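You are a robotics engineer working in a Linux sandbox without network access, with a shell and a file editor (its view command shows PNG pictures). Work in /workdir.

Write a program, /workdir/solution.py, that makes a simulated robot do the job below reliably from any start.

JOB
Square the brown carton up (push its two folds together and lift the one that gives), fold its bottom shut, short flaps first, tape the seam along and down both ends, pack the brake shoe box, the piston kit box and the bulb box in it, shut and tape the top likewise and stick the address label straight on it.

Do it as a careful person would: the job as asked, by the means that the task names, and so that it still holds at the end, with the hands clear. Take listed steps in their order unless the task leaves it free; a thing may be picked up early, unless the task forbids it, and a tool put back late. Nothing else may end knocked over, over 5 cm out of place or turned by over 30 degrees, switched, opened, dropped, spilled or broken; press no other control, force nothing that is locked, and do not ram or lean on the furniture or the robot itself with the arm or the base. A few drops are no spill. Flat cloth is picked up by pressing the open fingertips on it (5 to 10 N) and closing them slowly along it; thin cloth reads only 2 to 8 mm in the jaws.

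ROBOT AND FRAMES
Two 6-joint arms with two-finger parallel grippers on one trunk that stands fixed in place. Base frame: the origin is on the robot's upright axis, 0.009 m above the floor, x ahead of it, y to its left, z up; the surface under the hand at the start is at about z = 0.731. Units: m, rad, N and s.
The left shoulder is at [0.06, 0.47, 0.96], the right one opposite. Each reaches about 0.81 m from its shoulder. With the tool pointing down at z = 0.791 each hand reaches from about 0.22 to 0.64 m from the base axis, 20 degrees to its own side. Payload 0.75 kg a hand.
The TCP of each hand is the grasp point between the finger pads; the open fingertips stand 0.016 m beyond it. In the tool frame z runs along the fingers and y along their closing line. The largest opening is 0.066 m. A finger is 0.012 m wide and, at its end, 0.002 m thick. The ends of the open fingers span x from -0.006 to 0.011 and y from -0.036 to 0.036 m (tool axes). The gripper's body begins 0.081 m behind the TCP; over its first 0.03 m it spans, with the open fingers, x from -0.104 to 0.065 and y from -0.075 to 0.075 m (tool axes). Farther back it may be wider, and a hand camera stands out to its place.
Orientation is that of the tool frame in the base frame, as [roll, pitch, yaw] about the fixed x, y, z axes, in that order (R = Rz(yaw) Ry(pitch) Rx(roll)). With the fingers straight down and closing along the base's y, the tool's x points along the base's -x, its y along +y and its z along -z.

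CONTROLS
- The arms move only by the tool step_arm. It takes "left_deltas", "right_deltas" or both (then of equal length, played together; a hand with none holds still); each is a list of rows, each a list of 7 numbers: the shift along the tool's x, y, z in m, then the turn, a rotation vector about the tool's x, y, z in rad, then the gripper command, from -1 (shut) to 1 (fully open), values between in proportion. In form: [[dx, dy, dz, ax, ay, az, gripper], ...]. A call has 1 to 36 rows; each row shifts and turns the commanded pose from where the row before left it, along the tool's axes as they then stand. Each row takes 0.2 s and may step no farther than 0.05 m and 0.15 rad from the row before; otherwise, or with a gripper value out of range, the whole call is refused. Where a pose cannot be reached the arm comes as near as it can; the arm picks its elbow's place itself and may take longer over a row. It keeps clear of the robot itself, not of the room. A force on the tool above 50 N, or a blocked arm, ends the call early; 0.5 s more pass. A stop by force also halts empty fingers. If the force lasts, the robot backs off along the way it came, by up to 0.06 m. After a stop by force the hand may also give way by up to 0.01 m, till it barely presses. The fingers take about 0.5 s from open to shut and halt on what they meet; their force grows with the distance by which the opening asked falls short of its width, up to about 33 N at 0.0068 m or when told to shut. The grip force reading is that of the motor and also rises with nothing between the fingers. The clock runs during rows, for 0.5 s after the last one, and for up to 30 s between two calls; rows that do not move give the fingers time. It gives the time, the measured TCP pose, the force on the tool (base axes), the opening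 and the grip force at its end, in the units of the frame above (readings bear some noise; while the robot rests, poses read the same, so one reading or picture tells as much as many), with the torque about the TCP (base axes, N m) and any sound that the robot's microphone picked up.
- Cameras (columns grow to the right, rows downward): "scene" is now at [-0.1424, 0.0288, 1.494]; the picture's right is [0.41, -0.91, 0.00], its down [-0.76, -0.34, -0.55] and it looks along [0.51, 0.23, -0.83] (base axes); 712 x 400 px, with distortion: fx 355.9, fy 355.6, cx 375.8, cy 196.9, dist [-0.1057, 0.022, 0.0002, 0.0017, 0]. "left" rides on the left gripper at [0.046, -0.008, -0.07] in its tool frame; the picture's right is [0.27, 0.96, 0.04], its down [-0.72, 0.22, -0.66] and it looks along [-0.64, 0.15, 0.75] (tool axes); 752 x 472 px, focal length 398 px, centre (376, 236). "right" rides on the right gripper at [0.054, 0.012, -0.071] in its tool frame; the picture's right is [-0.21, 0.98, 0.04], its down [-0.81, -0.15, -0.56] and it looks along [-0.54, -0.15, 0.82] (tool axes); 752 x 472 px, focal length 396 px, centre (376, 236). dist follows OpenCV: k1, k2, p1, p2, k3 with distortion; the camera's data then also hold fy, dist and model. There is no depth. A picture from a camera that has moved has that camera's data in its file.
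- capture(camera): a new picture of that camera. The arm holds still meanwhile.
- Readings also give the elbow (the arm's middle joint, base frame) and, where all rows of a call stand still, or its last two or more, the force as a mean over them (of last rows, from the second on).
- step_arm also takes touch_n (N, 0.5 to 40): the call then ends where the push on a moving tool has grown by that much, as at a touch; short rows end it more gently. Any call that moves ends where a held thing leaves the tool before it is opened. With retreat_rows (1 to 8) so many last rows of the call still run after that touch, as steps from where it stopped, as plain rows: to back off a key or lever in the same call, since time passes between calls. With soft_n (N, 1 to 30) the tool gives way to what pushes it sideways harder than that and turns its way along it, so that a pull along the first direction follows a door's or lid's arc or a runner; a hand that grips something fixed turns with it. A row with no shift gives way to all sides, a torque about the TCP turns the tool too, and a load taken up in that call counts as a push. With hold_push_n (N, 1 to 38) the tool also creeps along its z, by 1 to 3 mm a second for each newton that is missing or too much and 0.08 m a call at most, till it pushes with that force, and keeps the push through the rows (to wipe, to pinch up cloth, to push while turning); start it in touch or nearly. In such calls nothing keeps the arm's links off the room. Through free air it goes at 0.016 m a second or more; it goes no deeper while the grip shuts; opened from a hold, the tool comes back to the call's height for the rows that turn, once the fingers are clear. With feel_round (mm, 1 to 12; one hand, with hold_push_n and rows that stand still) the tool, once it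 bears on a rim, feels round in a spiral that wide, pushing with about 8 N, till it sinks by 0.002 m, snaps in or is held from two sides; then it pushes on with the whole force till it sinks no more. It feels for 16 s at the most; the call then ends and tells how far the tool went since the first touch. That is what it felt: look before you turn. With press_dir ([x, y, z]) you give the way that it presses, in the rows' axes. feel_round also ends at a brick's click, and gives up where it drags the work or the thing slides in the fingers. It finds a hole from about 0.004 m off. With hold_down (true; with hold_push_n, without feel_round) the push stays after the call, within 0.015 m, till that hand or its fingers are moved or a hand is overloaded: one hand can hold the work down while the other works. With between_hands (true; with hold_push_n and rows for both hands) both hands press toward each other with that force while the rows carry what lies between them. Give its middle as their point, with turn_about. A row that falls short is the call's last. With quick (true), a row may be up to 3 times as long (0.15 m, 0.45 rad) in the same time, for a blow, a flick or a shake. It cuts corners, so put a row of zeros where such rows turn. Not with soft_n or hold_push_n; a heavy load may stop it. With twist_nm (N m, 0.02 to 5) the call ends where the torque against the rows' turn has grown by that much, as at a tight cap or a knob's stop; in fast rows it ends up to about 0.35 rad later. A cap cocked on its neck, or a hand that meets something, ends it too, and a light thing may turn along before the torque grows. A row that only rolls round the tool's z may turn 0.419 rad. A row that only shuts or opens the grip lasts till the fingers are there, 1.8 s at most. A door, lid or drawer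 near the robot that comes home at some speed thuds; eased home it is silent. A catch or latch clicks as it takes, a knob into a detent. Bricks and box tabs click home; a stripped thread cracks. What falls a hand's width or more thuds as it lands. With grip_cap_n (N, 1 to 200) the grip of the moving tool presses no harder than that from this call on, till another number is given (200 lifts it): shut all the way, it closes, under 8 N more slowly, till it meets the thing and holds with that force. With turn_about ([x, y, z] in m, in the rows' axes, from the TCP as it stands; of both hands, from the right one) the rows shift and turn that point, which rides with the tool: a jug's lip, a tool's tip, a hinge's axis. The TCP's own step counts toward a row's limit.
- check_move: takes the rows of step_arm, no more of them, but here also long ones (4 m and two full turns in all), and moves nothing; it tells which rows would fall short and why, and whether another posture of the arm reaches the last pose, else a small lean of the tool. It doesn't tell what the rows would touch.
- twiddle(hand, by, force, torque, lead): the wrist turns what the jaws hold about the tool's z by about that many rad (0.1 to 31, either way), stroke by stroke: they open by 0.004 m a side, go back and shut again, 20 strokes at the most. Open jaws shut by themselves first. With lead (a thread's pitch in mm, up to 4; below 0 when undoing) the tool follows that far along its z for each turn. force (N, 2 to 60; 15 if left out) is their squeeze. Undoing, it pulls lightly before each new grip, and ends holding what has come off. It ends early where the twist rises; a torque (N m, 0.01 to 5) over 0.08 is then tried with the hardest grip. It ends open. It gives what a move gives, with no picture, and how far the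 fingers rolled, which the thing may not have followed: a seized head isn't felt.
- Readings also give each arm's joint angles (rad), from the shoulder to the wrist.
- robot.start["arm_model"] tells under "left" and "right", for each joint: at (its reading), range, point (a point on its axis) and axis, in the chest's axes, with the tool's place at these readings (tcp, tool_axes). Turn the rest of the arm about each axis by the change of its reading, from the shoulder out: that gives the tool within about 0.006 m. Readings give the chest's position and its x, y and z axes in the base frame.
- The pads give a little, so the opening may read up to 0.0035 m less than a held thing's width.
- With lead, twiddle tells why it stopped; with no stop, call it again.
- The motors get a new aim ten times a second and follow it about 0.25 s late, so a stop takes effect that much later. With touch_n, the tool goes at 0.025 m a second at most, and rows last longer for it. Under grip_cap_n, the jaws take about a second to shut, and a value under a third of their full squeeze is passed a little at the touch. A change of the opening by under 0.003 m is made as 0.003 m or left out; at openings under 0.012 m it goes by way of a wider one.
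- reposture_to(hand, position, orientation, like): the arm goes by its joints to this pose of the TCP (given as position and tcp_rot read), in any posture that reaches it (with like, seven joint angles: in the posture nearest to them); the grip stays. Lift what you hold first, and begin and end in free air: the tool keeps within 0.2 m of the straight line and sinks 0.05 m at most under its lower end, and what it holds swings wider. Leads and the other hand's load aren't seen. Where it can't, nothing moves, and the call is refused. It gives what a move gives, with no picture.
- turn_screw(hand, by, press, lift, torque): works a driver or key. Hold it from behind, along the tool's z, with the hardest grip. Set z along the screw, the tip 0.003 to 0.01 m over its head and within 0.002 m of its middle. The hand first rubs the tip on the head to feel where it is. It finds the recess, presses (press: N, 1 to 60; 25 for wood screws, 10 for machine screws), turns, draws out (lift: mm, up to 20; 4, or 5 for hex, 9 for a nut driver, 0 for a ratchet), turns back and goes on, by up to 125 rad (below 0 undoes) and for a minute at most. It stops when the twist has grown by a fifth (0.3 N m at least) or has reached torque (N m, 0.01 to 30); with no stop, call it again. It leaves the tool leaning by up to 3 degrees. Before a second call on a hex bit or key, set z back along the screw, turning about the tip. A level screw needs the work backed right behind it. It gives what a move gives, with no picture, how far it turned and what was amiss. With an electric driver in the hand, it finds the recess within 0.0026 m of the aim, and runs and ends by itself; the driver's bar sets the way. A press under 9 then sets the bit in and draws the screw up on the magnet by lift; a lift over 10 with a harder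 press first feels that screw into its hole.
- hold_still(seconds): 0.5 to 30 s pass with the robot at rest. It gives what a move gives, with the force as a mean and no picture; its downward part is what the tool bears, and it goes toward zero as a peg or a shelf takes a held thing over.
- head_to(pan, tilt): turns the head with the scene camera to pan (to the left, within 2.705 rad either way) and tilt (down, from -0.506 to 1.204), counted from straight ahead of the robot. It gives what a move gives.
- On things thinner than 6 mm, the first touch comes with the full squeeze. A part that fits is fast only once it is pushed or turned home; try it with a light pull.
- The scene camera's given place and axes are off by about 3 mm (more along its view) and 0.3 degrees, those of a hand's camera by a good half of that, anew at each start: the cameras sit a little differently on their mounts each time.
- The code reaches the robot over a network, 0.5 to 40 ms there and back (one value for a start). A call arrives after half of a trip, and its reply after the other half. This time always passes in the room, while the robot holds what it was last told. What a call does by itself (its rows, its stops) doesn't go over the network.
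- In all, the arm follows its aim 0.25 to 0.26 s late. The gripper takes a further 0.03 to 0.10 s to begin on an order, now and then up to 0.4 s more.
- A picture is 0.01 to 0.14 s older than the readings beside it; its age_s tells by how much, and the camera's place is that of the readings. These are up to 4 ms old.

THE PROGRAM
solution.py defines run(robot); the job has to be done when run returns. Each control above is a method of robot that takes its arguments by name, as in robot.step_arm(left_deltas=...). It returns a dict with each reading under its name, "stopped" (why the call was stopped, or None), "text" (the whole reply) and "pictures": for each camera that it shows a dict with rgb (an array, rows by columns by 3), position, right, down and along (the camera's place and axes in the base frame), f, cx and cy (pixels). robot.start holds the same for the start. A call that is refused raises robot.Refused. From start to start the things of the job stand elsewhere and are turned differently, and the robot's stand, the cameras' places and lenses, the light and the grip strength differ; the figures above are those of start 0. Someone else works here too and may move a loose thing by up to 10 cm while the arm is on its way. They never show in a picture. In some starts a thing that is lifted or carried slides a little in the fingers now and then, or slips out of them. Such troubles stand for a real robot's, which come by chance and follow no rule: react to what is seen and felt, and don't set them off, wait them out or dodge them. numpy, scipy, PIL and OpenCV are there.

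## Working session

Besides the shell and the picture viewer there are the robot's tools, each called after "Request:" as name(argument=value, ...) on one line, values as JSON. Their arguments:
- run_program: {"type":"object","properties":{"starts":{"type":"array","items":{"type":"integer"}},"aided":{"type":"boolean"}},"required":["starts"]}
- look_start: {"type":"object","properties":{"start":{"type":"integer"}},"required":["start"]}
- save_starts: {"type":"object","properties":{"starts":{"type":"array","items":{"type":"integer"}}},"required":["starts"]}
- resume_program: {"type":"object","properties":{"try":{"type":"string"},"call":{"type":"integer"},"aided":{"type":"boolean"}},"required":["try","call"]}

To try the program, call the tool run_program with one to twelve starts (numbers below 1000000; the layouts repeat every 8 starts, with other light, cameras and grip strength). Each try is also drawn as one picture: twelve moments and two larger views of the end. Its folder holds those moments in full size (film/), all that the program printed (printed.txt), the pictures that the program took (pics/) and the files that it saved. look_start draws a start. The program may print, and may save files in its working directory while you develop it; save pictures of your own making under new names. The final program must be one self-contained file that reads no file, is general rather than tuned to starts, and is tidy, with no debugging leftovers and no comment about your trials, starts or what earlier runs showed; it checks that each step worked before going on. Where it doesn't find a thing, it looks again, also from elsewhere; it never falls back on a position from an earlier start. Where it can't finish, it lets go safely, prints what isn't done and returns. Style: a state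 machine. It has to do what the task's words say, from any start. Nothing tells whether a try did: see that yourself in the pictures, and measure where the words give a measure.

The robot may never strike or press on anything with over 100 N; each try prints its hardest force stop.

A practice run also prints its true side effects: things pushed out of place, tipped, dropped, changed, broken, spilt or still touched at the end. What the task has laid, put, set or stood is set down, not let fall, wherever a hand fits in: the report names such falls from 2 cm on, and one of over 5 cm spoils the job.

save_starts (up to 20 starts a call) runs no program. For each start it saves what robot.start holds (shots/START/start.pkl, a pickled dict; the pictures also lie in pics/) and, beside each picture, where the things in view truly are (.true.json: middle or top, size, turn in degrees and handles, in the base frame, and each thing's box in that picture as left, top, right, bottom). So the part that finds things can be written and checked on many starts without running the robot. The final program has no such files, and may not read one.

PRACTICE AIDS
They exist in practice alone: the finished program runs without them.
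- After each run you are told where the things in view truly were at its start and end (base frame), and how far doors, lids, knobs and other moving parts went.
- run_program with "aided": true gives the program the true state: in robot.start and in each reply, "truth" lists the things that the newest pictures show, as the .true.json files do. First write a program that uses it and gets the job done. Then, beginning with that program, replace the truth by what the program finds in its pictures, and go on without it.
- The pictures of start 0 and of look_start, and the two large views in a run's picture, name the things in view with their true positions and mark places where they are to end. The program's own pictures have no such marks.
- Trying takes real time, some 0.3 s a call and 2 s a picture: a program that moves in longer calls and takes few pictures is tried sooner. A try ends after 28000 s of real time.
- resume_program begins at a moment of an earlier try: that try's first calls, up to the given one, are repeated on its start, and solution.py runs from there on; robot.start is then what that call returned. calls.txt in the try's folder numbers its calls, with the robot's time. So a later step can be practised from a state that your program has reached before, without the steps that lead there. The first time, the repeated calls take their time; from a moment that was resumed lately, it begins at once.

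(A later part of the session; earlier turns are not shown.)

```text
truly, at the end (base frame, m): address label middle [0.446, -0.095, 0.838], turned -148.0 degrees; brown carton right top flap middle [0.462, -0.174, 0.832], turned to 90.0 degrees (shut 90.0, open 0.0); brown carton back top flap middle [0.391, -0.132, 0.836], turned to 90.2 degrees (shut 90.0, open 0.0); brown carton back wall middle [0.358, -0.152, 0.786], turned to 90.3 degrees (shut 90.0, open 0.0); brown carton right wall middle [0.482, -0.206, 0.786], turned to 89.7 degrees (shut 90.0, open 0.0); brown carton front top flap middle [0.456, -0.09, 0.836], turned to 90.3 degrees (shut 90.0, open 0.0); red tape gun middle [0.424, -0.504, 0.762], turned -115.0 degrees; brown carton left top flap middle [0.385, -0.048, 0.832], turned to 90.0 degrees (shut 90.0, open 0.0)
truly, parts that move: brown carton back bottom flap turns from 90 (shut) to 0 (open) degrees: 0 at the start, 0 to 90.3 on the way, 90 at the end; brown carton back wall turns from 90 (shut) to 0 (open) degrees: 178 at the start, 45 to 178 on the way, 90.3 at the end; brown carton front bottom flap turns from 90 (shut) to 0 (open) degrees: 0 at the start, 0 to 90.3 on the way, 90 at the end; brown carton left bottom flap turns from 90 (shut) to 0 (open) degrees: 0 at the start, 0 to 128.6 on the way, 89.8 at the end; brown carton left wall turns from 90 (shut) to 0 (open) degrees: 2 at the start, 2 to 135 on the way, 89.7 at the end; brown carton back top flap turns from 90 (shut) to 0 (open) degrees: 0 at the start, -2.1 to 90.3 on the way, 90.2 at the end; brown carton front top flap turns from 90 (shut) to 0 (open) degrees: 0 at the start, -1.3 to 90.3 on the way, 90.3 at the end; brown carton left top flap turns from 90 (shut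) to 0 (open) degrees: 0 at the start, 0 to 122 on the way, 90 at the end

start 144: the program ran to its end; ended at 1213 s after 588 calls; force stops 0; side effects: none; picture: runs/178_start144/film.png
truly, at the start (base frame, m): brown carton middle [0.451, -0.077, 0.733], turned -102.0 degrees; brake shoe box middle [0.369, 0.165, 0.751], turned -101.0 degrees; brown carton inside top [0.407, -0.068, 0.81], turned -102.0 degrees; piston kit box middle [0.481, 0.194, 0.752], turned -119.0 degrees; bulb box middle [0.538, 0.12, 0.749], turned -104.0 degrees; address label middle [0.648, 0.126, 0.806], turned -102.0 degrees; brown carton back bottom flap middle [0.333, -0.205, 0.742], turned to 0.0 degrees (shut 90.0, open 0.0); brown carton front bottom flap middle [0.364, -0.059, 0.733], turned to 0.0 degrees (shut 90.0, open 0.0); brown carton back wall middle [0.42, -0.224, 0.742], turned to 178.0 degrees (shut 90.0, open 0.0); brown carton left bottom flap middle [0.375, -0.025, 0.74], turned to 0.0 degrees (shut 90.0, open 0.0); brown carton left wall middle [0.459, -0.043, 0.74], turned to 2.0 degrees (shut 90.0, open 0.0); brown carton back top flap middle [0.506, -0.243, 0.742], turned to 0.0 degrees (shut 90.0, open 0.0); brown carton front top flap middle [0.538, -0.096, 0.733], turned to 0.0 degrees (shut 90.0, open 0.0); brown carton left top flap middle [0.542, -0.061, 0.74], turned to 0.0 degrees (shut 90.0, open 0.0); label feeder middle [0.674, 0.12, 0.769], turned -102.0 degrees
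truly, at the end (base frame, m): address label middle [0.443, -0.106, 0.836], turned -149.0 degrees; brown carton right top flap middle [0.457, -0.185, 0.83], turned to 90.0 degrees (shut 90.0, open 0.0); brown carton back top flap middle [0.386, -0.14, 0.834], turned to 90.2 degrees (shut 90.0, open 0.0); red tape gun middle [0.397, -0.45, 0.76], turned -70.0 degrees; brown carton back wall middle [0.353, -0.159, 0.784], turned to 89.9 degrees (shut 90.0, open 0.0); brown carton right wall middle [0.476, -0.218, 0.783], turned to 90.1 degrees (shut 90.0, open 0.0); brown carton front top flap middle [0.453, -0.102, 0.834], turned to 90.3 degrees (shut 90.0, open 0.0); brown carton left top flap middle [0.383, -0.057, 0.83], turned to 90.0 degrees (shut 90.0, open 0.0)
truly, parts that move: brown carton back bottom flap turns from 90 (shut) to 0 (open) degrees: 0 at the start, -1.1 to 90.3 on the way, 90 at the end; brown carton front bottom flap turns from 90 (shut) to 0 (open) degrees: 0 at the start, 0 to 90.3 on the way, 90 at the end; brown carton back wall turns from 90 (shut) to 0 (open) degrees: 178 at the start, 45 to 178 on the way, 89.9 at the end; brown carton left bottom flap turns from 90 (shut) to 0 (open) degrees: 0 at the start, 0 to 130.4 on the way, 89.8 at the end; brown carton left wall turns from 90 (shut) to 0 (open) degrees: 2 at the start, 2 to 135 on the way, 90.1 at the end; brown carton back top flap turns from 90 (shut) to 0 (open) degrees: 0 at the start, -2.1 to 90.3 on the way, 90.2 at the end; brown carton front top flap turns from 90 (shut) to 0 (open) degrees: 0 at the start, -1.3 to 90.3 on the way, 90.3 at the end; brown carton left top flap turns from 90 (shut) to 0 (open) degrees: 0 at the start, 0 to 122 on the way, 90 at the end

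start 145: the program ran to its end; ended at 1262 s after 612 calls; force stops 0; side effects: none; picture: runs/178_start145/film.png
truly, at the start (base frame, m): brake shoe box middle [0.297, 0.317, 0.769], turned -70.0 degrees; brown carton inside top [0.302, 0.033, 0.827], turned -64.0 degrees; piston kit box middle [0.38, 0.297, 0.77], turned -79.0 degrees; bulb box middle [0.448, 0.305, 0.767], turned -91.0 degrees; address label middle [0.546, 0.308, 0.824], turned -106.0 degrees; brown carton left bottom flap middle [0.25, 0.047, 0.757], turned to 0.0 degrees (shut 90.0, open 0.0); brown carton front bottom flap middle [0.262, 0.014, 0.75], turned to 0.0 degrees (shut 90.0, open 0.0); brown carton left wall middle [0.326, 0.084, 0.757], turned to 2.0 degrees (shut 90.0, open 0.0); brown carton left top flap middle [0.403, 0.122, 0.757], turned to 0.0 degrees (shut 90.0, open 0.0); brown carton back bottom flap middle [0.328, -0.121, 0.759], turned to 0.0 degrees (shut 90.0, open 0.0); brown carton front top flap middle [0.422, 0.092, 0.75], turned to 0.0 degrees (shut 90.0, open 0.0); brown carton back wall middle [0.408, -0.082, 0.759], turned to 178.0 degrees (shut 90.0, open 0.0); brown carton back top flap middle [0.488, -0.042, 0.759], turned to 0.0 degrees (shut 90.0, open 0.0); label feeder middle [0.571, 0.301, 0.786], turned -106.0 degrees; carton leaflet middle [0.689, -0.02, 0.881], turned -89.0 degrees; red tape gun middle [0.474, -0.348, 0.777], turned 41.0 degrees
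truly, at the end (base frame, m): address label middle [0.442, -0.081, 0.853], turned -146.0 degrees; brown carton right top flap middle [0.461, -0.157, 0.848], turned to 90.0 degrees (shut 90.0, open 0.0); brown carton back top flap middle [0.388, -0.117, 0.851], turned to 90.2 degrees (shut 90.0, open 0.0); red tape gun middle [0.47, -0.354, 0.777], turned 39.0 degrees; brown carton back wall middle [0.356, -0.139, 0.801], turned to 90.4 degrees (shut 90.0, open 0.0); brown carton right wall middle [0.482, -0.188, 0.801], turned to 89.6 degrees (shut 90.0, open 0.0); brown carton front top flap middle [0.451, -0.073, 0.851], turned to 90.3 degrees (shut 90.0, open 0.0); brown carton left top flap middle [0.378, -0.034, 0.848], turned to 90.0 degrees (shut 90.0, open 0.0); label feeder middle [0.571, 0.301, 0.786], turned -106.0 degrees
truly, parts that move: brown carton left bottom flap turns from 90 (shut) to 0 (open) degrees: 0 at the start, 0 to 129 on the way, 89.8 at the end; brown carton front bottom flap turns from 90 (shut) to 0 (open) degrees: 0 at the start, -1.5 to 90.3 on the way, 90 at the end; brown carton left wall turns from 90 (shut) to 0 (open) degrees: 2 at the start, 2 to 134.3 on the way, 89.6 at the end; brown carton left top flap turns from 90 (shut) to 0 (open) degrees: 0 at the start, 0 to 120.9 on the way, 90 at the end; brown carton back bottom flap turns from 90 (shut) to 0 (open) degrees: 0 at the start, -1.5 to 90.3 on the way, 90 at the end; brown carton front top flap turns from 90 (shut) to 0 (open) degrees: 0 at the start, -0.5 to 90.3 on the way, 90.3 at the end; brown carton back wall turns from 90 (shut) to 0 (open) degrees: 178 at the start, 45.7 to 178 on the way, 90.4 at the end; brown carton back top flap turns from 90 (shut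) to 0 (open) degrees: 0 at the start, -0.9 to 90.3 on the way, 90.2 at the end
pick_box: stopped in row 7 (left hand): the held thing left the tool; the commanded pose is now the measured one

start 146: the program ran to its end; ended at 1288 s after 645 calls; force stops 2, the hardest at 50 N; side effects: none; picture: runs/178_start146/film.png
truly, at the start (base frame, m): brown carton middle [0.442, -0.044, 0.735], turned -92.0 degrees; brake shoe box middle [0.481, 0.22, 0.755], turned -77.0 degrees; brown carton inside top [0.398, -0.042, 0.812], turned -92.0 degrees; piston kit box middle [0.571, 0.183, 0.756], turned -102.0 degrees; bulb box middle [0.65, 0.227, 0.753], turned -93.0 degrees; address label middle [0.742, 0.218, 0.809], turned -97.0 degrees; brown carton front bottom flap middle [0.353, -0.04, 0.735], turned to 0.0 degrees (shut 90.0, open 0.0); brown carton left bottom flap middle [0.359, -0.005, 0.742], turned to 0.0 degrees (shut 90.0, open 0.0); brown carton back bottom flap middle [0.347, -0.19, 0.744], turned to 0.0 degrees (shut 90.0, open 0.0); brown carton left wall middle [0.444, -0.009, 0.742], turned to 2.0 degrees (shut 90.0, open 0.0); brown carton back wall middle [0.436, -0.194, 0.744], turned to 178.0 degrees (shut 90.0, open 0.0); brown carton front top flap middle [0.531, -0.048, 0.735], turned to 0.0 degrees (shut 90.0, open 0.0); brown carton left top flap middle [0.528, -0.013, 0.742], turned to 0.0 degrees (shut 90.0, open 0.0); brown carton back top flap middle [0.524, -0.198, 0.744], turned to 0.0 degrees (shut 90.0, open 0.0)
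truly, at the end (base frame, m): address label middle [0.444, -0.099, 0.838], turned -147.0 degrees; brown carton back top flap middle [0.392, -0.138, 0.836], turned to 90.2 degrees (shut 90.0, open 0.0); brown carton right top flap middle [0.461, -0.178, 0.833], turned to 90.0 degrees (shut 90.0, open 0.0); brown carton back wall middle [0.359, -0.158, 0.786], turned to 92.1 degrees (shut 90.0, open 0.0); brown carton right wall middle [0.482, -0.21, 0.786], turned to 87.9 degrees (shut 90.0, open 0.0); brown carton front top flap middle [0.454, -0.093, 0.836], turned to 90.3 degrees (shut 90.0, open 0.0); brown carton left top flap middle [0.385, -0.052, 0.833], turned to 90.0 degrees (shut 90.0, open 0.0); red tape gun middle [0.532, -0.426, 0.762], turned -28.0 degrees
truly, parts that move: brown carton front bottom flap turns from 90 (shut) to 0 (open) degrees: 0 at the start, 0 to 90.3 on the way, 90 at the end; brown carton left bottom flap turns from 90 (shut) to 0 (open) degrees: 0 at the start, 0 to 129.1 on the way, 89.8 at the end; brown carton back bottom flap turns from 90 (shut) to 0 (open) degrees: 0 at the start, 0 to 90.3 on the way, 90 at the end; brown carton left wall turns from 90 (shut) to 0 (open) degrees: 2 at the start, 2 to 135 on the way, 87.9 at the end; brown carton back wall turns from 90 (shut) to 0 (open) degrees: 178 at the start, 45 to 178 on the way, 92.1 at the end; brown carton front top flap turns from 90 (shut) to 0 (open) degrees: 0 at the start, -0.7 to 90.3 on the way, 90.3 at the end; brown carton left top flap turns from 90 (shut) to 0 (open) degrees: 0 at the start, 0 to 121.9 on the way, 90 at the end; brown carton back top flap turns from 90 (shut) to 0 (open) degrees: 0 at the start, -3 to 90.3 on the way, 90.2 at the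 end
survey: stopped in row 6 (left hand): the force on the tool passed its limit at 50 N (the readings are from after the stop); the commanded pose is now the measured one
recover: stopped in row 7 (left hand): the force on the tool passed its limit at 50 N (the readings are from after the stop); the commanded pose is now the measured one
pick_box: the bulb box has moved

start 147: the program ran to its end; ended at 1236 s after 604 calls; force stops 0; side effects: none; picture: runs/178_start147/film.png
truly, at the start (base frame, m): brown carton middle [0.428, 0.043, 0.735], turned -87.0 degrees; brake shoe box middle [0.302, 0.265, 0.755], turned -77.0 degrees; brown carton inside top [0.383, 0.041, 0.811], turned -87.0 degrees; piston kit box middle [0.388, 0.317, 0.757], turned -77.0 degrees; bulb box middle [0.465, 0.276, 0.753], turned -92.0 degrees; address label middle [0.573, 0.283, 0.808], turned -82.0 degrees; label feeder middle [0.598, 0.287, 0.77], turned -82.0 degrees; brown carton left bottom flap middle [0.341, 0.074, 0.741], turned to 0.0 degrees (shut 90.0, open 0.0); brown carton left wall middle [0.426, 0.078, 0.741], turned to 2.0 degrees (shut 90.0, open 0.0); brown carton front bottom flap middle [0.339, 0.038, 0.735], turned to 0.0 degrees (shut 90.0, open 0.0); brown carton back bottom flap middle [0.348, -0.111, 0.744], turned to 0.0 degrees (shut 90.0, open 0.0); brown carton left top flap middle [0.511, 0.083, 0.741], turned to 0.0 degrees (shut 90.0, open 0.0); brown carton back wall middle [0.436, -0.106, 0.744], turned to 178.0 degrees (shut 90.0, open 0.0); brown carton front top flap middle [0.517, 0.048, 0.735], turned to 0.0 degrees (shut 90.0, open 0.0); brown carton back top flap middle [0.525, -0.101, 0.744], turned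 to 0.0 degrees (shut 90.0, open 0.0)
truly, at the end (base frame, m): brown carton middle [0.479, -0.077, 0.785], turned -58.0 degrees; address label middle [0.436, -0.103, 0.838], turned -147.0 degrees; brown carton back top flap middle [0.383, -0.14, 0.836], turned to 90.2 degrees (shut 90.0, open 0.0); brown carton right top flap middle [0.454, -0.181, 0.832], turned to 90.0 degrees (shut 90.0, open 0.0); brown carton back wall middle [0.35, -0.16, 0.785], turned to 90.9 degrees (shut 90.0, open 0.0); brown carton right wall middle [0.474, -0.213, 0.785], turned to 89.1 degrees (shut 90.0, open 0.0); brown carton front top flap middle [0.447, -0.097, 0.836], turned to 90.3 degrees (shut 90.0, open 0.0); red tape gun middle [0.506, -0.35, 0.762], turned -6.0 degrees; brown carton left top flap middle [0.376, -0.056, 0.832], turned to 90.0 degrees (shut 90.0, open 0.0)
truly, parts that move: brown carton left bottom flap turns from 90 (shut) to 0 (open) degrees: 0 at the start, 0 to 131.7 on the way, 89.9 at the end; brown carton left wall turns from 90 (shut) to 0 (open) degrees: 2 at the start, 2 to 135 on the way, 89.1 at the end; brown carton front bottom flap turns from 90 (shut) to 0 (open) degrees: 0 at the start, -0.1 to 90.3 on the way, 90 at the end; brown carton back bottom flap turns from 90 (shut) to 0 (open) degrees: 0 at the start, -1.4 to 90.3 on the way, 90 at the end; brown carton left top flap turns from 90 (shut) to 0 (open) degrees: 0 at the start, 0 to 122.2 on the way, 90 at the end; brown carton back wall turns from 90 (shut) to 0 (open) degrees: 178 at the start, 45 to 178 on the way, 90.9 at the end; brown carton front top flap turns from 90 (shut) to 0 (open) degrees: 0 at the start, -1.4 to 90.3 on the way, 90.3 at the end; brown carton back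 top flap turns from 90 (shut) to 0 (open) degrees: 0 at the start, -2.1 to 90.3 on the way, 90.2 at the end
pick_box: the piston kit box has moved

start 148: the program ran to its end; ended at 1209 s after 591 calls; force stops 0; side effects: none; picture: runs/178_start148/film.png
truly, at the start (base frame, m): brake shoe box middle [0.404, 0.141, 0.767], turned -93.0 degrees; brown carton inside top [0.369, -0.105, 0.824], turned -83.0 degrees; piston kit box middle [0.57, 0.072, 0.769], turned 48.0 degrees; bulb box middle [0.506, 0.171, 0.765], turned 95.0 degrees; address label middle [0.685, 0.166, 0.82], turned -104.0 degrees; brown carton left bottom flap middle [0.324, -0.075, 0.754], turned to 0.0 degrees (shut 90.0, open 0.0); brown carton front bottom flap middle [0.325, -0.11, 0.747], turned to 0.0 degrees (shut 90.0, open 0.0); brown carton left wall middle [0.408, -0.064, 0.754], turned to 2.0 degrees (shut 90.0, open 0.0); brown carton back bottom flap middle [0.344, -0.259, 0.756], turned to 0.0 degrees (shut 90.0, open 0.0); brown carton back wall middle [0.432, -0.248, 0.756], turned to 178.0 degrees (shut 90.0, open 0.0); brown carton left top flap middle [0.493, -0.054, 0.754], turned to 0.0 degrees (shut 90.0, open 0.0); brown carton front top flap middle [0.501, -0.088, 0.747], turned to 0.0 degrees (shut 90.0, open 0.0); brown carton back top flap middle [0.52, -0.237, 0.756], turned to 0.0 degrees (shut 90.0, open 0.0); red tape gun middle [0.387, -0.441, 0.774], turned -45.0 degrees
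truly, at the end (base frame, m): address label middle [0.441, -0.1, 0.85], turned -149.0 degrees; brown carton right top flap middle [0.455, -0.176, 0.844], turned to 90.0 degrees (shut 90.0, open 0.0); brown carton back top flap middle [0.384, -0.133, 0.848], turned to 90.2 degrees (shut 90.0, open 0.0); red tape gun middle [0.382, -0.44, 0.774], turned -47.0 degrees; brown carton back wall middle [0.351, -0.152, 0.798], turned to 90.4 degrees (shut 90.0, open 0.0); brown carton right wall middle [0.474, -0.209, 0.798], turned to 89.6 degrees (shut 90.0, open 0.0); brown carton front top flap middle [0.45, -0.092, 0.848], turned to 90.3 degrees (shut 90.0, open 0.0); brown carton left top flap middle [0.38, -0.049, 0.844], turned to 90.0 degrees (shut 90.0, open 0.0)
truly, parts that move: brown carton left bottom flap turns from 90 (shut) to 0 (open) degrees: 0 at the start, 0 to 129.7 on the way, 89.8 at the end; brown carton front bottom flap turns from 90 (shut) to 0 (open) degrees: 0 at the start, -1.5 to 90.3 on the way, 90 at the end; brown carton left wall turns from 90 (shut) to 0 (open) degrees: 2 at the start, 2 to 134.4 on the way, 89.6 at the end; brown carton back bottom flap turns from 90 (shut) to 0 (open) degrees: 0 at the start, -1.5 to 90.3 on the way, 90 at the end; brown carton back wall turns from 90 (shut) to 0 (open) degrees: 178 at the start, 45.6 to 178 on the way, 90.4 at the end; brown carton left top flap turns from 90 (shut) to 0 (open) degrees: 0 at the start, 0 to 121.8 on the way, 90 at the end; brown carton front top flap turns from 90 (shut) to 0 (open) degrees: 0 at the start, -0.9 to 90.3 on the way, 90.3 at the end; brown carton back top flap turns from 90 (shut) to 0 (open) degrees: 0 at the start, -3.2 to 90.3 on the way, 90.2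 at the end

start 149: the program ran to its end; ended at 1249 s after 599 calls; force stops 0; side effects: none; picture: runs/178_start149/film.png
truly, at the start (base frame, m): brown carton middle [0.446, -0.056, 0.748], turned -101.0 degrees; brake shoe box middle [0.664, 0.099, 0.766], turned 97.0 degrees; brown carton inside top [0.402, -0.047, 0.825], turned -101.0 degrees; piston kit box middle [0.432, 0.139, 0.768], turned 97.0 degrees; bulb box middle [0.569, 0.195, 0.764], turned -89.0 degrees; address label middle [0.741, 0.217, 0.822], turned -128.0 degrees; brown carton back bottom flap middle [0.329, -0.185, 0.757], turned to 0.0 degrees (shut 90.0, open 0.0); brown carton front bottom flap middle [0.359, -0.038, 0.748], turned to 0.0 degrees (shut 90.0, open 0.0); brown carton back wall middle [0.416, -0.203, 0.757], turned to 178.0 degrees (shut 90.0, open 0.0); brown carton left bottom flap middle [0.369, -0.005, 0.755], turned to 0.0 degrees (shut 90.0, open 0.0); brown carton left wall middle [0.453, -0.022, 0.755], turned to 2.0 degrees (shut 90.0, open 0.0); brown carton back top flap middle [0.503, -0.22, 0.757], turned to 0.0 degrees (shut 90.0, open 0.0); brown carton front top flap middle [0.533, -0.074, 0.748], turned to 0.0 degrees (shut 90.0, open 0.0); brown carton left top flap middle [0.536, -0.038, 0.755], turned to 0.0 degrees (shut 90.0, open 0.0); red tape gun middle [0.481, -0.432, 0.776], turned 28.0 degrees
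truly, at the end (base frame, m): address label middle [0.445, -0.092, 0.851], turned -144.0 degrees; brown carton back top flap middle [0.393, -0.131, 0.85], turned to 90.2 degrees (shut 90.0, open 0.0); brown carton right top flap middle [0.466, -0.168, 0.846], turned to 90.0 degrees (shut 90.0, open 0.0); brown carton back wall middle [0.361, -0.154, 0.799], turned to 91.0 degrees (shut 90.0, open 0.0); brown carton right wall middle [0.488, -0.199, 0.799], turned to 89.0 degrees (shut 90.0, open 0.0); red tape gun middle [0.479, -0.439, 0.776], turned 27.0 degrees; brown carton front top flap middle [0.454, -0.085, 0.849], turned to 90.3 degrees (shut 90.0, open 0.0); brown carton left top flap middle [0.381, -0.048, 0.846], turned to 90.0 degrees (shut 90.0, open 0.0)
truly, parts that move: brown carton back bottom flap turns from 90 (shut) to 0 (open) degrees: 0 at the start, 0 to 90.3 on the way, 90 at the end; brown carton front bottom flap turns from 90 (shut) to 0 (open) degrees: 0 at the start, 0 to 90.3 on the way, 90 at the end; brown carton back wall turns from 90 (shut) to 0 (open) degrees: 178 at the start, 45 to 178 on the way, 91 at the end; brown carton left bottom flap turns from 90 (shut) to 0 (open) degrees: 0 at the start, -0.1 to 130.8 on the way, 89.8 at the end; brown carton left wall turns from 90 (shut) to 0 (open) degrees: 2 at the start, 2 to 135 on the way, 89 at the end; brown carton back top flap turns from 90 (shut) to 0 (open) degrees: 0 at the start, -2 to 90.3 on the way, 90.2 at the end; brown carton front top flap turns from 90 (shut) to 0 (open) degrees: 0 at the start, -1.2 to 90.3 on the way, 90.3 at the end; brown carton left top flap turns from 90 (shut) to 0 (open) degrees: 0 at the start, 0 to 121.8 on the way, 90 at the end

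start 150: the program ran to its end; ended at 1253 s after 599 calls; force stops 0; side effects: none; picture: runs/178_start150/film.png
truly, at the start (base frame, m): brown carton middle [0.451, -0.105, 0.737], turned -105.0 degrees; brake shoe box middle [0.476, 0.147, 0.758], turned 62.0 degrees; brown carton inside top [0.408, -0.094, 0.814], turned -105.0 degrees; piston kit box middle [0.391, 0.169, 0.759], turned 65.0 degrees; bulb box middle [0.555, 0.093, 0.756], turned -115.0 degrees; address label middle [0.657, 0.089, 0.81], turned -105.0 degrees; brown carton front bottom flap middle [0.365, -0.082, 0.737], turned to 0.0 degrees (shut 90.0, open 0.0); brown carton left bottom flap middle [0.378, -0.049, 0.744], turned to 0.0 degrees (shut 90.0, open 0.0); brown carton back bottom flap middle [0.327, -0.227, 0.746], turned to 0.0 degrees (shut 90.0, open 0.0); brown carton left wall middle [0.46, -0.071, 0.744], turned to 2.0 degrees (shut 90.0, open 0.0); brown carton back wall middle [0.413, -0.25, 0.746], turned to 178.0 degrees (shut 90.0, open 0.0); brown carton left top flap middle [0.542, -0.092, 0.744], turned to 0.0 degrees (shut 90.0, open 0.0); brown carton front top flap middle [0.537, -0.127, 0.737], turned to 0.0 degrees (shut 90.0, open 0.0); brown carton back top flap middle [0.499, -0.272, 0.746], turned to 0.0 degrees (shut 90.0, open 0.0)
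truly, at the end (base frame, m): brown carton middle [0.479, -0.07, 0.788], turned -58.0 degrees; address label middle [0.438, -0.099, 0.84], turned -147.0 degrees; brown carton back top flap middle [0.383, -0.133, 0.838], turned to 90.2 degrees (shut 90.0, open 0.0); brown carton right top flap middle [0.454, -0.174, 0.834], turned to 90.0 degrees (shut 90.0, open 0.0); brown carton back wall middle [0.35, -0.154, 0.788], turned to 90.4 degrees (shut 90.0, open 0.0); brown carton right wall middle [0.475, -0.207, 0.788], turned to 89.6 degrees (shut 90.0, open 0.0); red tape gun middle [0.409, -0.48, 0.764], turned -28.0 degrees; brown carton front top flap middle [0.447, -0.091, 0.838], turned to 90.3 degrees (shut 90.0, open 0.0); brown carton left top flap middle [0.376, -0.05, 0.834], turned to 90.0 degrees (shut 90.0, open 0.0)
truly, parts that move: brown carton front bottom flap turns from 90 (shut) to 0 (open) degrees: 0 at the start, 0 to 90.3 on the way, 90 at the end; brown carton left bottom flap turns from 90 (shut) to 0 (open) degrees: 0 at the start, 0 to 130.2 on the way, 89.8 at the end; brown carton back bottom flap turns from 90 (shut) to 0 (open) degrees: 0 at the start, -0.1 to 90.3 on the way, 90 at the end; brown carton left wall turns from 90 (shut) to 0 (open) degrees: 2 at the start, 2 to 135 on the way, 89.6 at the end; brown carton back wall turns from 90 (shut) to 0 (open) degrees: 178 at the start, 45 to 178 on the way, 90.4 at the end; brown carton left top flap turns from 90 (shut) to 0 (open) degrees: 0 at the start, 0 to 121.7 on the way, 90 at the end; brown carton front top flap turns from 90 (shut) to 0 (open) degrees: 0 at the start, -0.5 to 90.3 on the way, 90.3 at the end; brown carton back top flap turns from 90 (shut) to 0 (open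) degrees: 0 at the start, -2.7 to 90.3 on the way, 90.2 at the end

start 151: the program ran to its end; ended at 1218 s after 591 calls; force stops 0; side effects: none; picture: runs/178_start151/film.png
truly, at the start (base frame, m): brown carton middle [0.45, -0.102, 0.735], turned -104.0 degrees; brake shoe box middle [0.383, 0.111, 0.753], turned -89.0 degrees; brown carton inside top [0.406, -0.091, 0.812], turned -104.0 degrees; piston kit box middle [0.535, 0.115, 0.755], turned 61.0 degrees; bulb box middle [0.459, 0.134, 0.751], turned 67.0 degrees; address label middle [0.654, 0.095, 0.808], turned -104.0 degrees; brown carton front bottom flap middle [0.363, -0.08, 0.735], turned to 0.0 degrees (shut 90.0, open 0.0); brown carton left bottom flap middle [0.376, -0.047, 0.742], turned to 0.0 degrees (shut 90.0, open 0.0); brown carton back bottom flap middle [0.327, -0.225, 0.744], turned to 0.0 degrees (shut 90.0, open 0.0); brown carton left wall middle [0.458, -0.067, 0.742], turned to 2.0 degrees (shut 90.0, open 0.0); brown carton back wall middle [0.413, -0.247, 0.744], turned to 178.0 degrees (shut 90.0, open 0.0); brown carton left top flap middle [0.54, -0.088, 0.742], turned to 0.0 degrees (shut 90.0, open 0.0); brown carton front top flap middle [0.536, -0.123, 0.735], turned to 0.0 degrees (shut 90.0, open 0.0); brown carton back top flap middle [0.499, -0.269, 0.744], turned to 0.0 degrees (shut 90.0, open 0.0); label feeder middle [0.679, 0.088, 0.771], turned -104.0 degrees; carton leaflet middle [0.716, -0.246, 0.866], turned -104.0 degrees
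truly, at the end (base frame, m): brown carton middle [0.492, -0.073, 0.785], turned -61.0 degrees; address label middle [0.45, -0.098, 0.838], turned -150.0 degrees; brown carton right top flap middle [0.461, -0.175, 0.832], turned to 90.0 degrees (shut 90.0, open 0.0); brown carton back top flap middle [0.392, -0.13, 0.836], turned to 90.2 degrees (shut 90.0, open 0.0); brown carton back wall middle [0.358, -0.149, 0.786], turned to 90.1 degrees (shut 90.0, open 0.0); brown carton right wall middle [0.48, -0.209, 0.786], turned to 89.9 degrees (shut 90.0, open 0.0); brown carton front top flap middle [0.459, -0.092, 0.836], turned to 90.3 degrees (shut 90.0, open 0.0); red tape gun middle [0.418, -0.506, 0.762], turned -117.0 degrees; brown carton left top flap middle [0.389, -0.047, 0.832], turned to 90.0 degrees (shut 90.0, open 0.0)
truly, parts that move: brown carton front bottom flap turns from 90 (shut) to 0 (open) degrees: 0 at the start, -0.1 to 90.3 on the way, 90 at the end; brown carton left bottom flap turns from 90 (shut) to 0 (open) degrees: 0 at the start, 0 to 129.3 on the way, 89.8 at the end; brown carton back bottom flap turns from 90 (shut) to 0 (open) degrees: 0 at the start, 0 to 90.3 on the way, 90 at the end; brown carton left wall turns from 90 (shut) to 0 (open) degrees: 2 at the start, 2 to 135 on the way, 89.9 at the end; brown carton back wall turns from 90 (shut) to 0 (open) degrees: 178 at the start, 45 to 178 on the way, 90.1 at the end; brown carton left top flap turns from 90 (shut) to 0 (open) degrees: 0 at the start, 0 to 122 on the way, 90 at the end; brown carton front top flap turns from 90 (shut) to 0 (open) degrees: 0 at the start, -0.8 to 90.3 on the way, 90.3 at the end; brown carton back top flap turns from 90 (shut) to 0 (open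) degrees: 0 at the start, -2.7 to 90.3 on the way, 90.2 at the end
```

```bash
cd /workdir && cmp solution.py old/solution178.py && echo same && ls runs | tail -15 && ls runs/178_start146 runs/178_start146/film | head -40 && cat runs/178_start146/printed.txt | head -40 && sed -n 1,30p runs/178_start146/calls.txt
```

```text
same
177_start3049
177_start3062
177_start3068
178_start140
178_start141
178_start142
178_start143
178_start144
178_start145
178_start146
178_start147
178_start148
178_start149
178_start150
178_start151
runs/178_start146:
calls.txt
film
film.png
pics
printed.txt
solution.py

runs/178_start146/film:
00_0s.png
01_300s.png
02_543s.png
03_695s.png
04_795s.png
05_840s.png
06_881s.png
07_1003s.png
08_1180s.png
09_1215s.png
10_1247s.png
11_1288s.png
survey: stopped in row 6 (left hand): the force on the tool passed its limit at 50 N (the readings are from after the stop); the commanded pose is now the measured one
recover: stopped in row 7 (left hand): the force on the tool passed its limit at 50 N (the readings are from after the stop); the commanded pose is now the measured one
pick_box: the bulb box has moved
1 1.2 s head_to
2 1.9 s reposture_to
3 2.7 s reposture_to
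4 4.3 s step_arm
5 5.0 s reposture_to
6 5.8 s reposture_to
7 7.3 s step_arm
8 8.3 s step_arm
9 9.2 s step_arm
10 10.1 s step_arm
11 12.9 s step_arm
12 14.4 s step_arm
13 15.4 s step_arm
14 16.3 s step_arm
15 17.3 s step_arm
16 19.2 s step_arm
17 19.9 s reposture_to
18 20.7 s reposture_to
19 22.2 s step_arm
20 23.1 s step_arm
21 24.1 s step_arm
22 25.0 s step_arm
23 26.6 s step_arm
24 28.1 s step_arm
25 29.0 s step_arm
26 30.0 s step_arm
27 30.9 s step_arm
28 33.1 s step_arm
29 35.8 s step_arm
30 37.2 s step_arm
```

```bash
cd /workdir; grep -n "VIEWPOINTS" -n p/*.py
```

```text
p/d_job.py:4:VIEWPOINTS = ((0, 55, 0, 0.36), (-35, 55, 10, 0.3), (-30, 65, 80, 0.3), (0, 75, 130, 0.3), (20, 60, 60, 0.22), (35, 55, -10, 0.3),
p/d_job.py:266:            for viewpoint in VIEWPOINTS:
```

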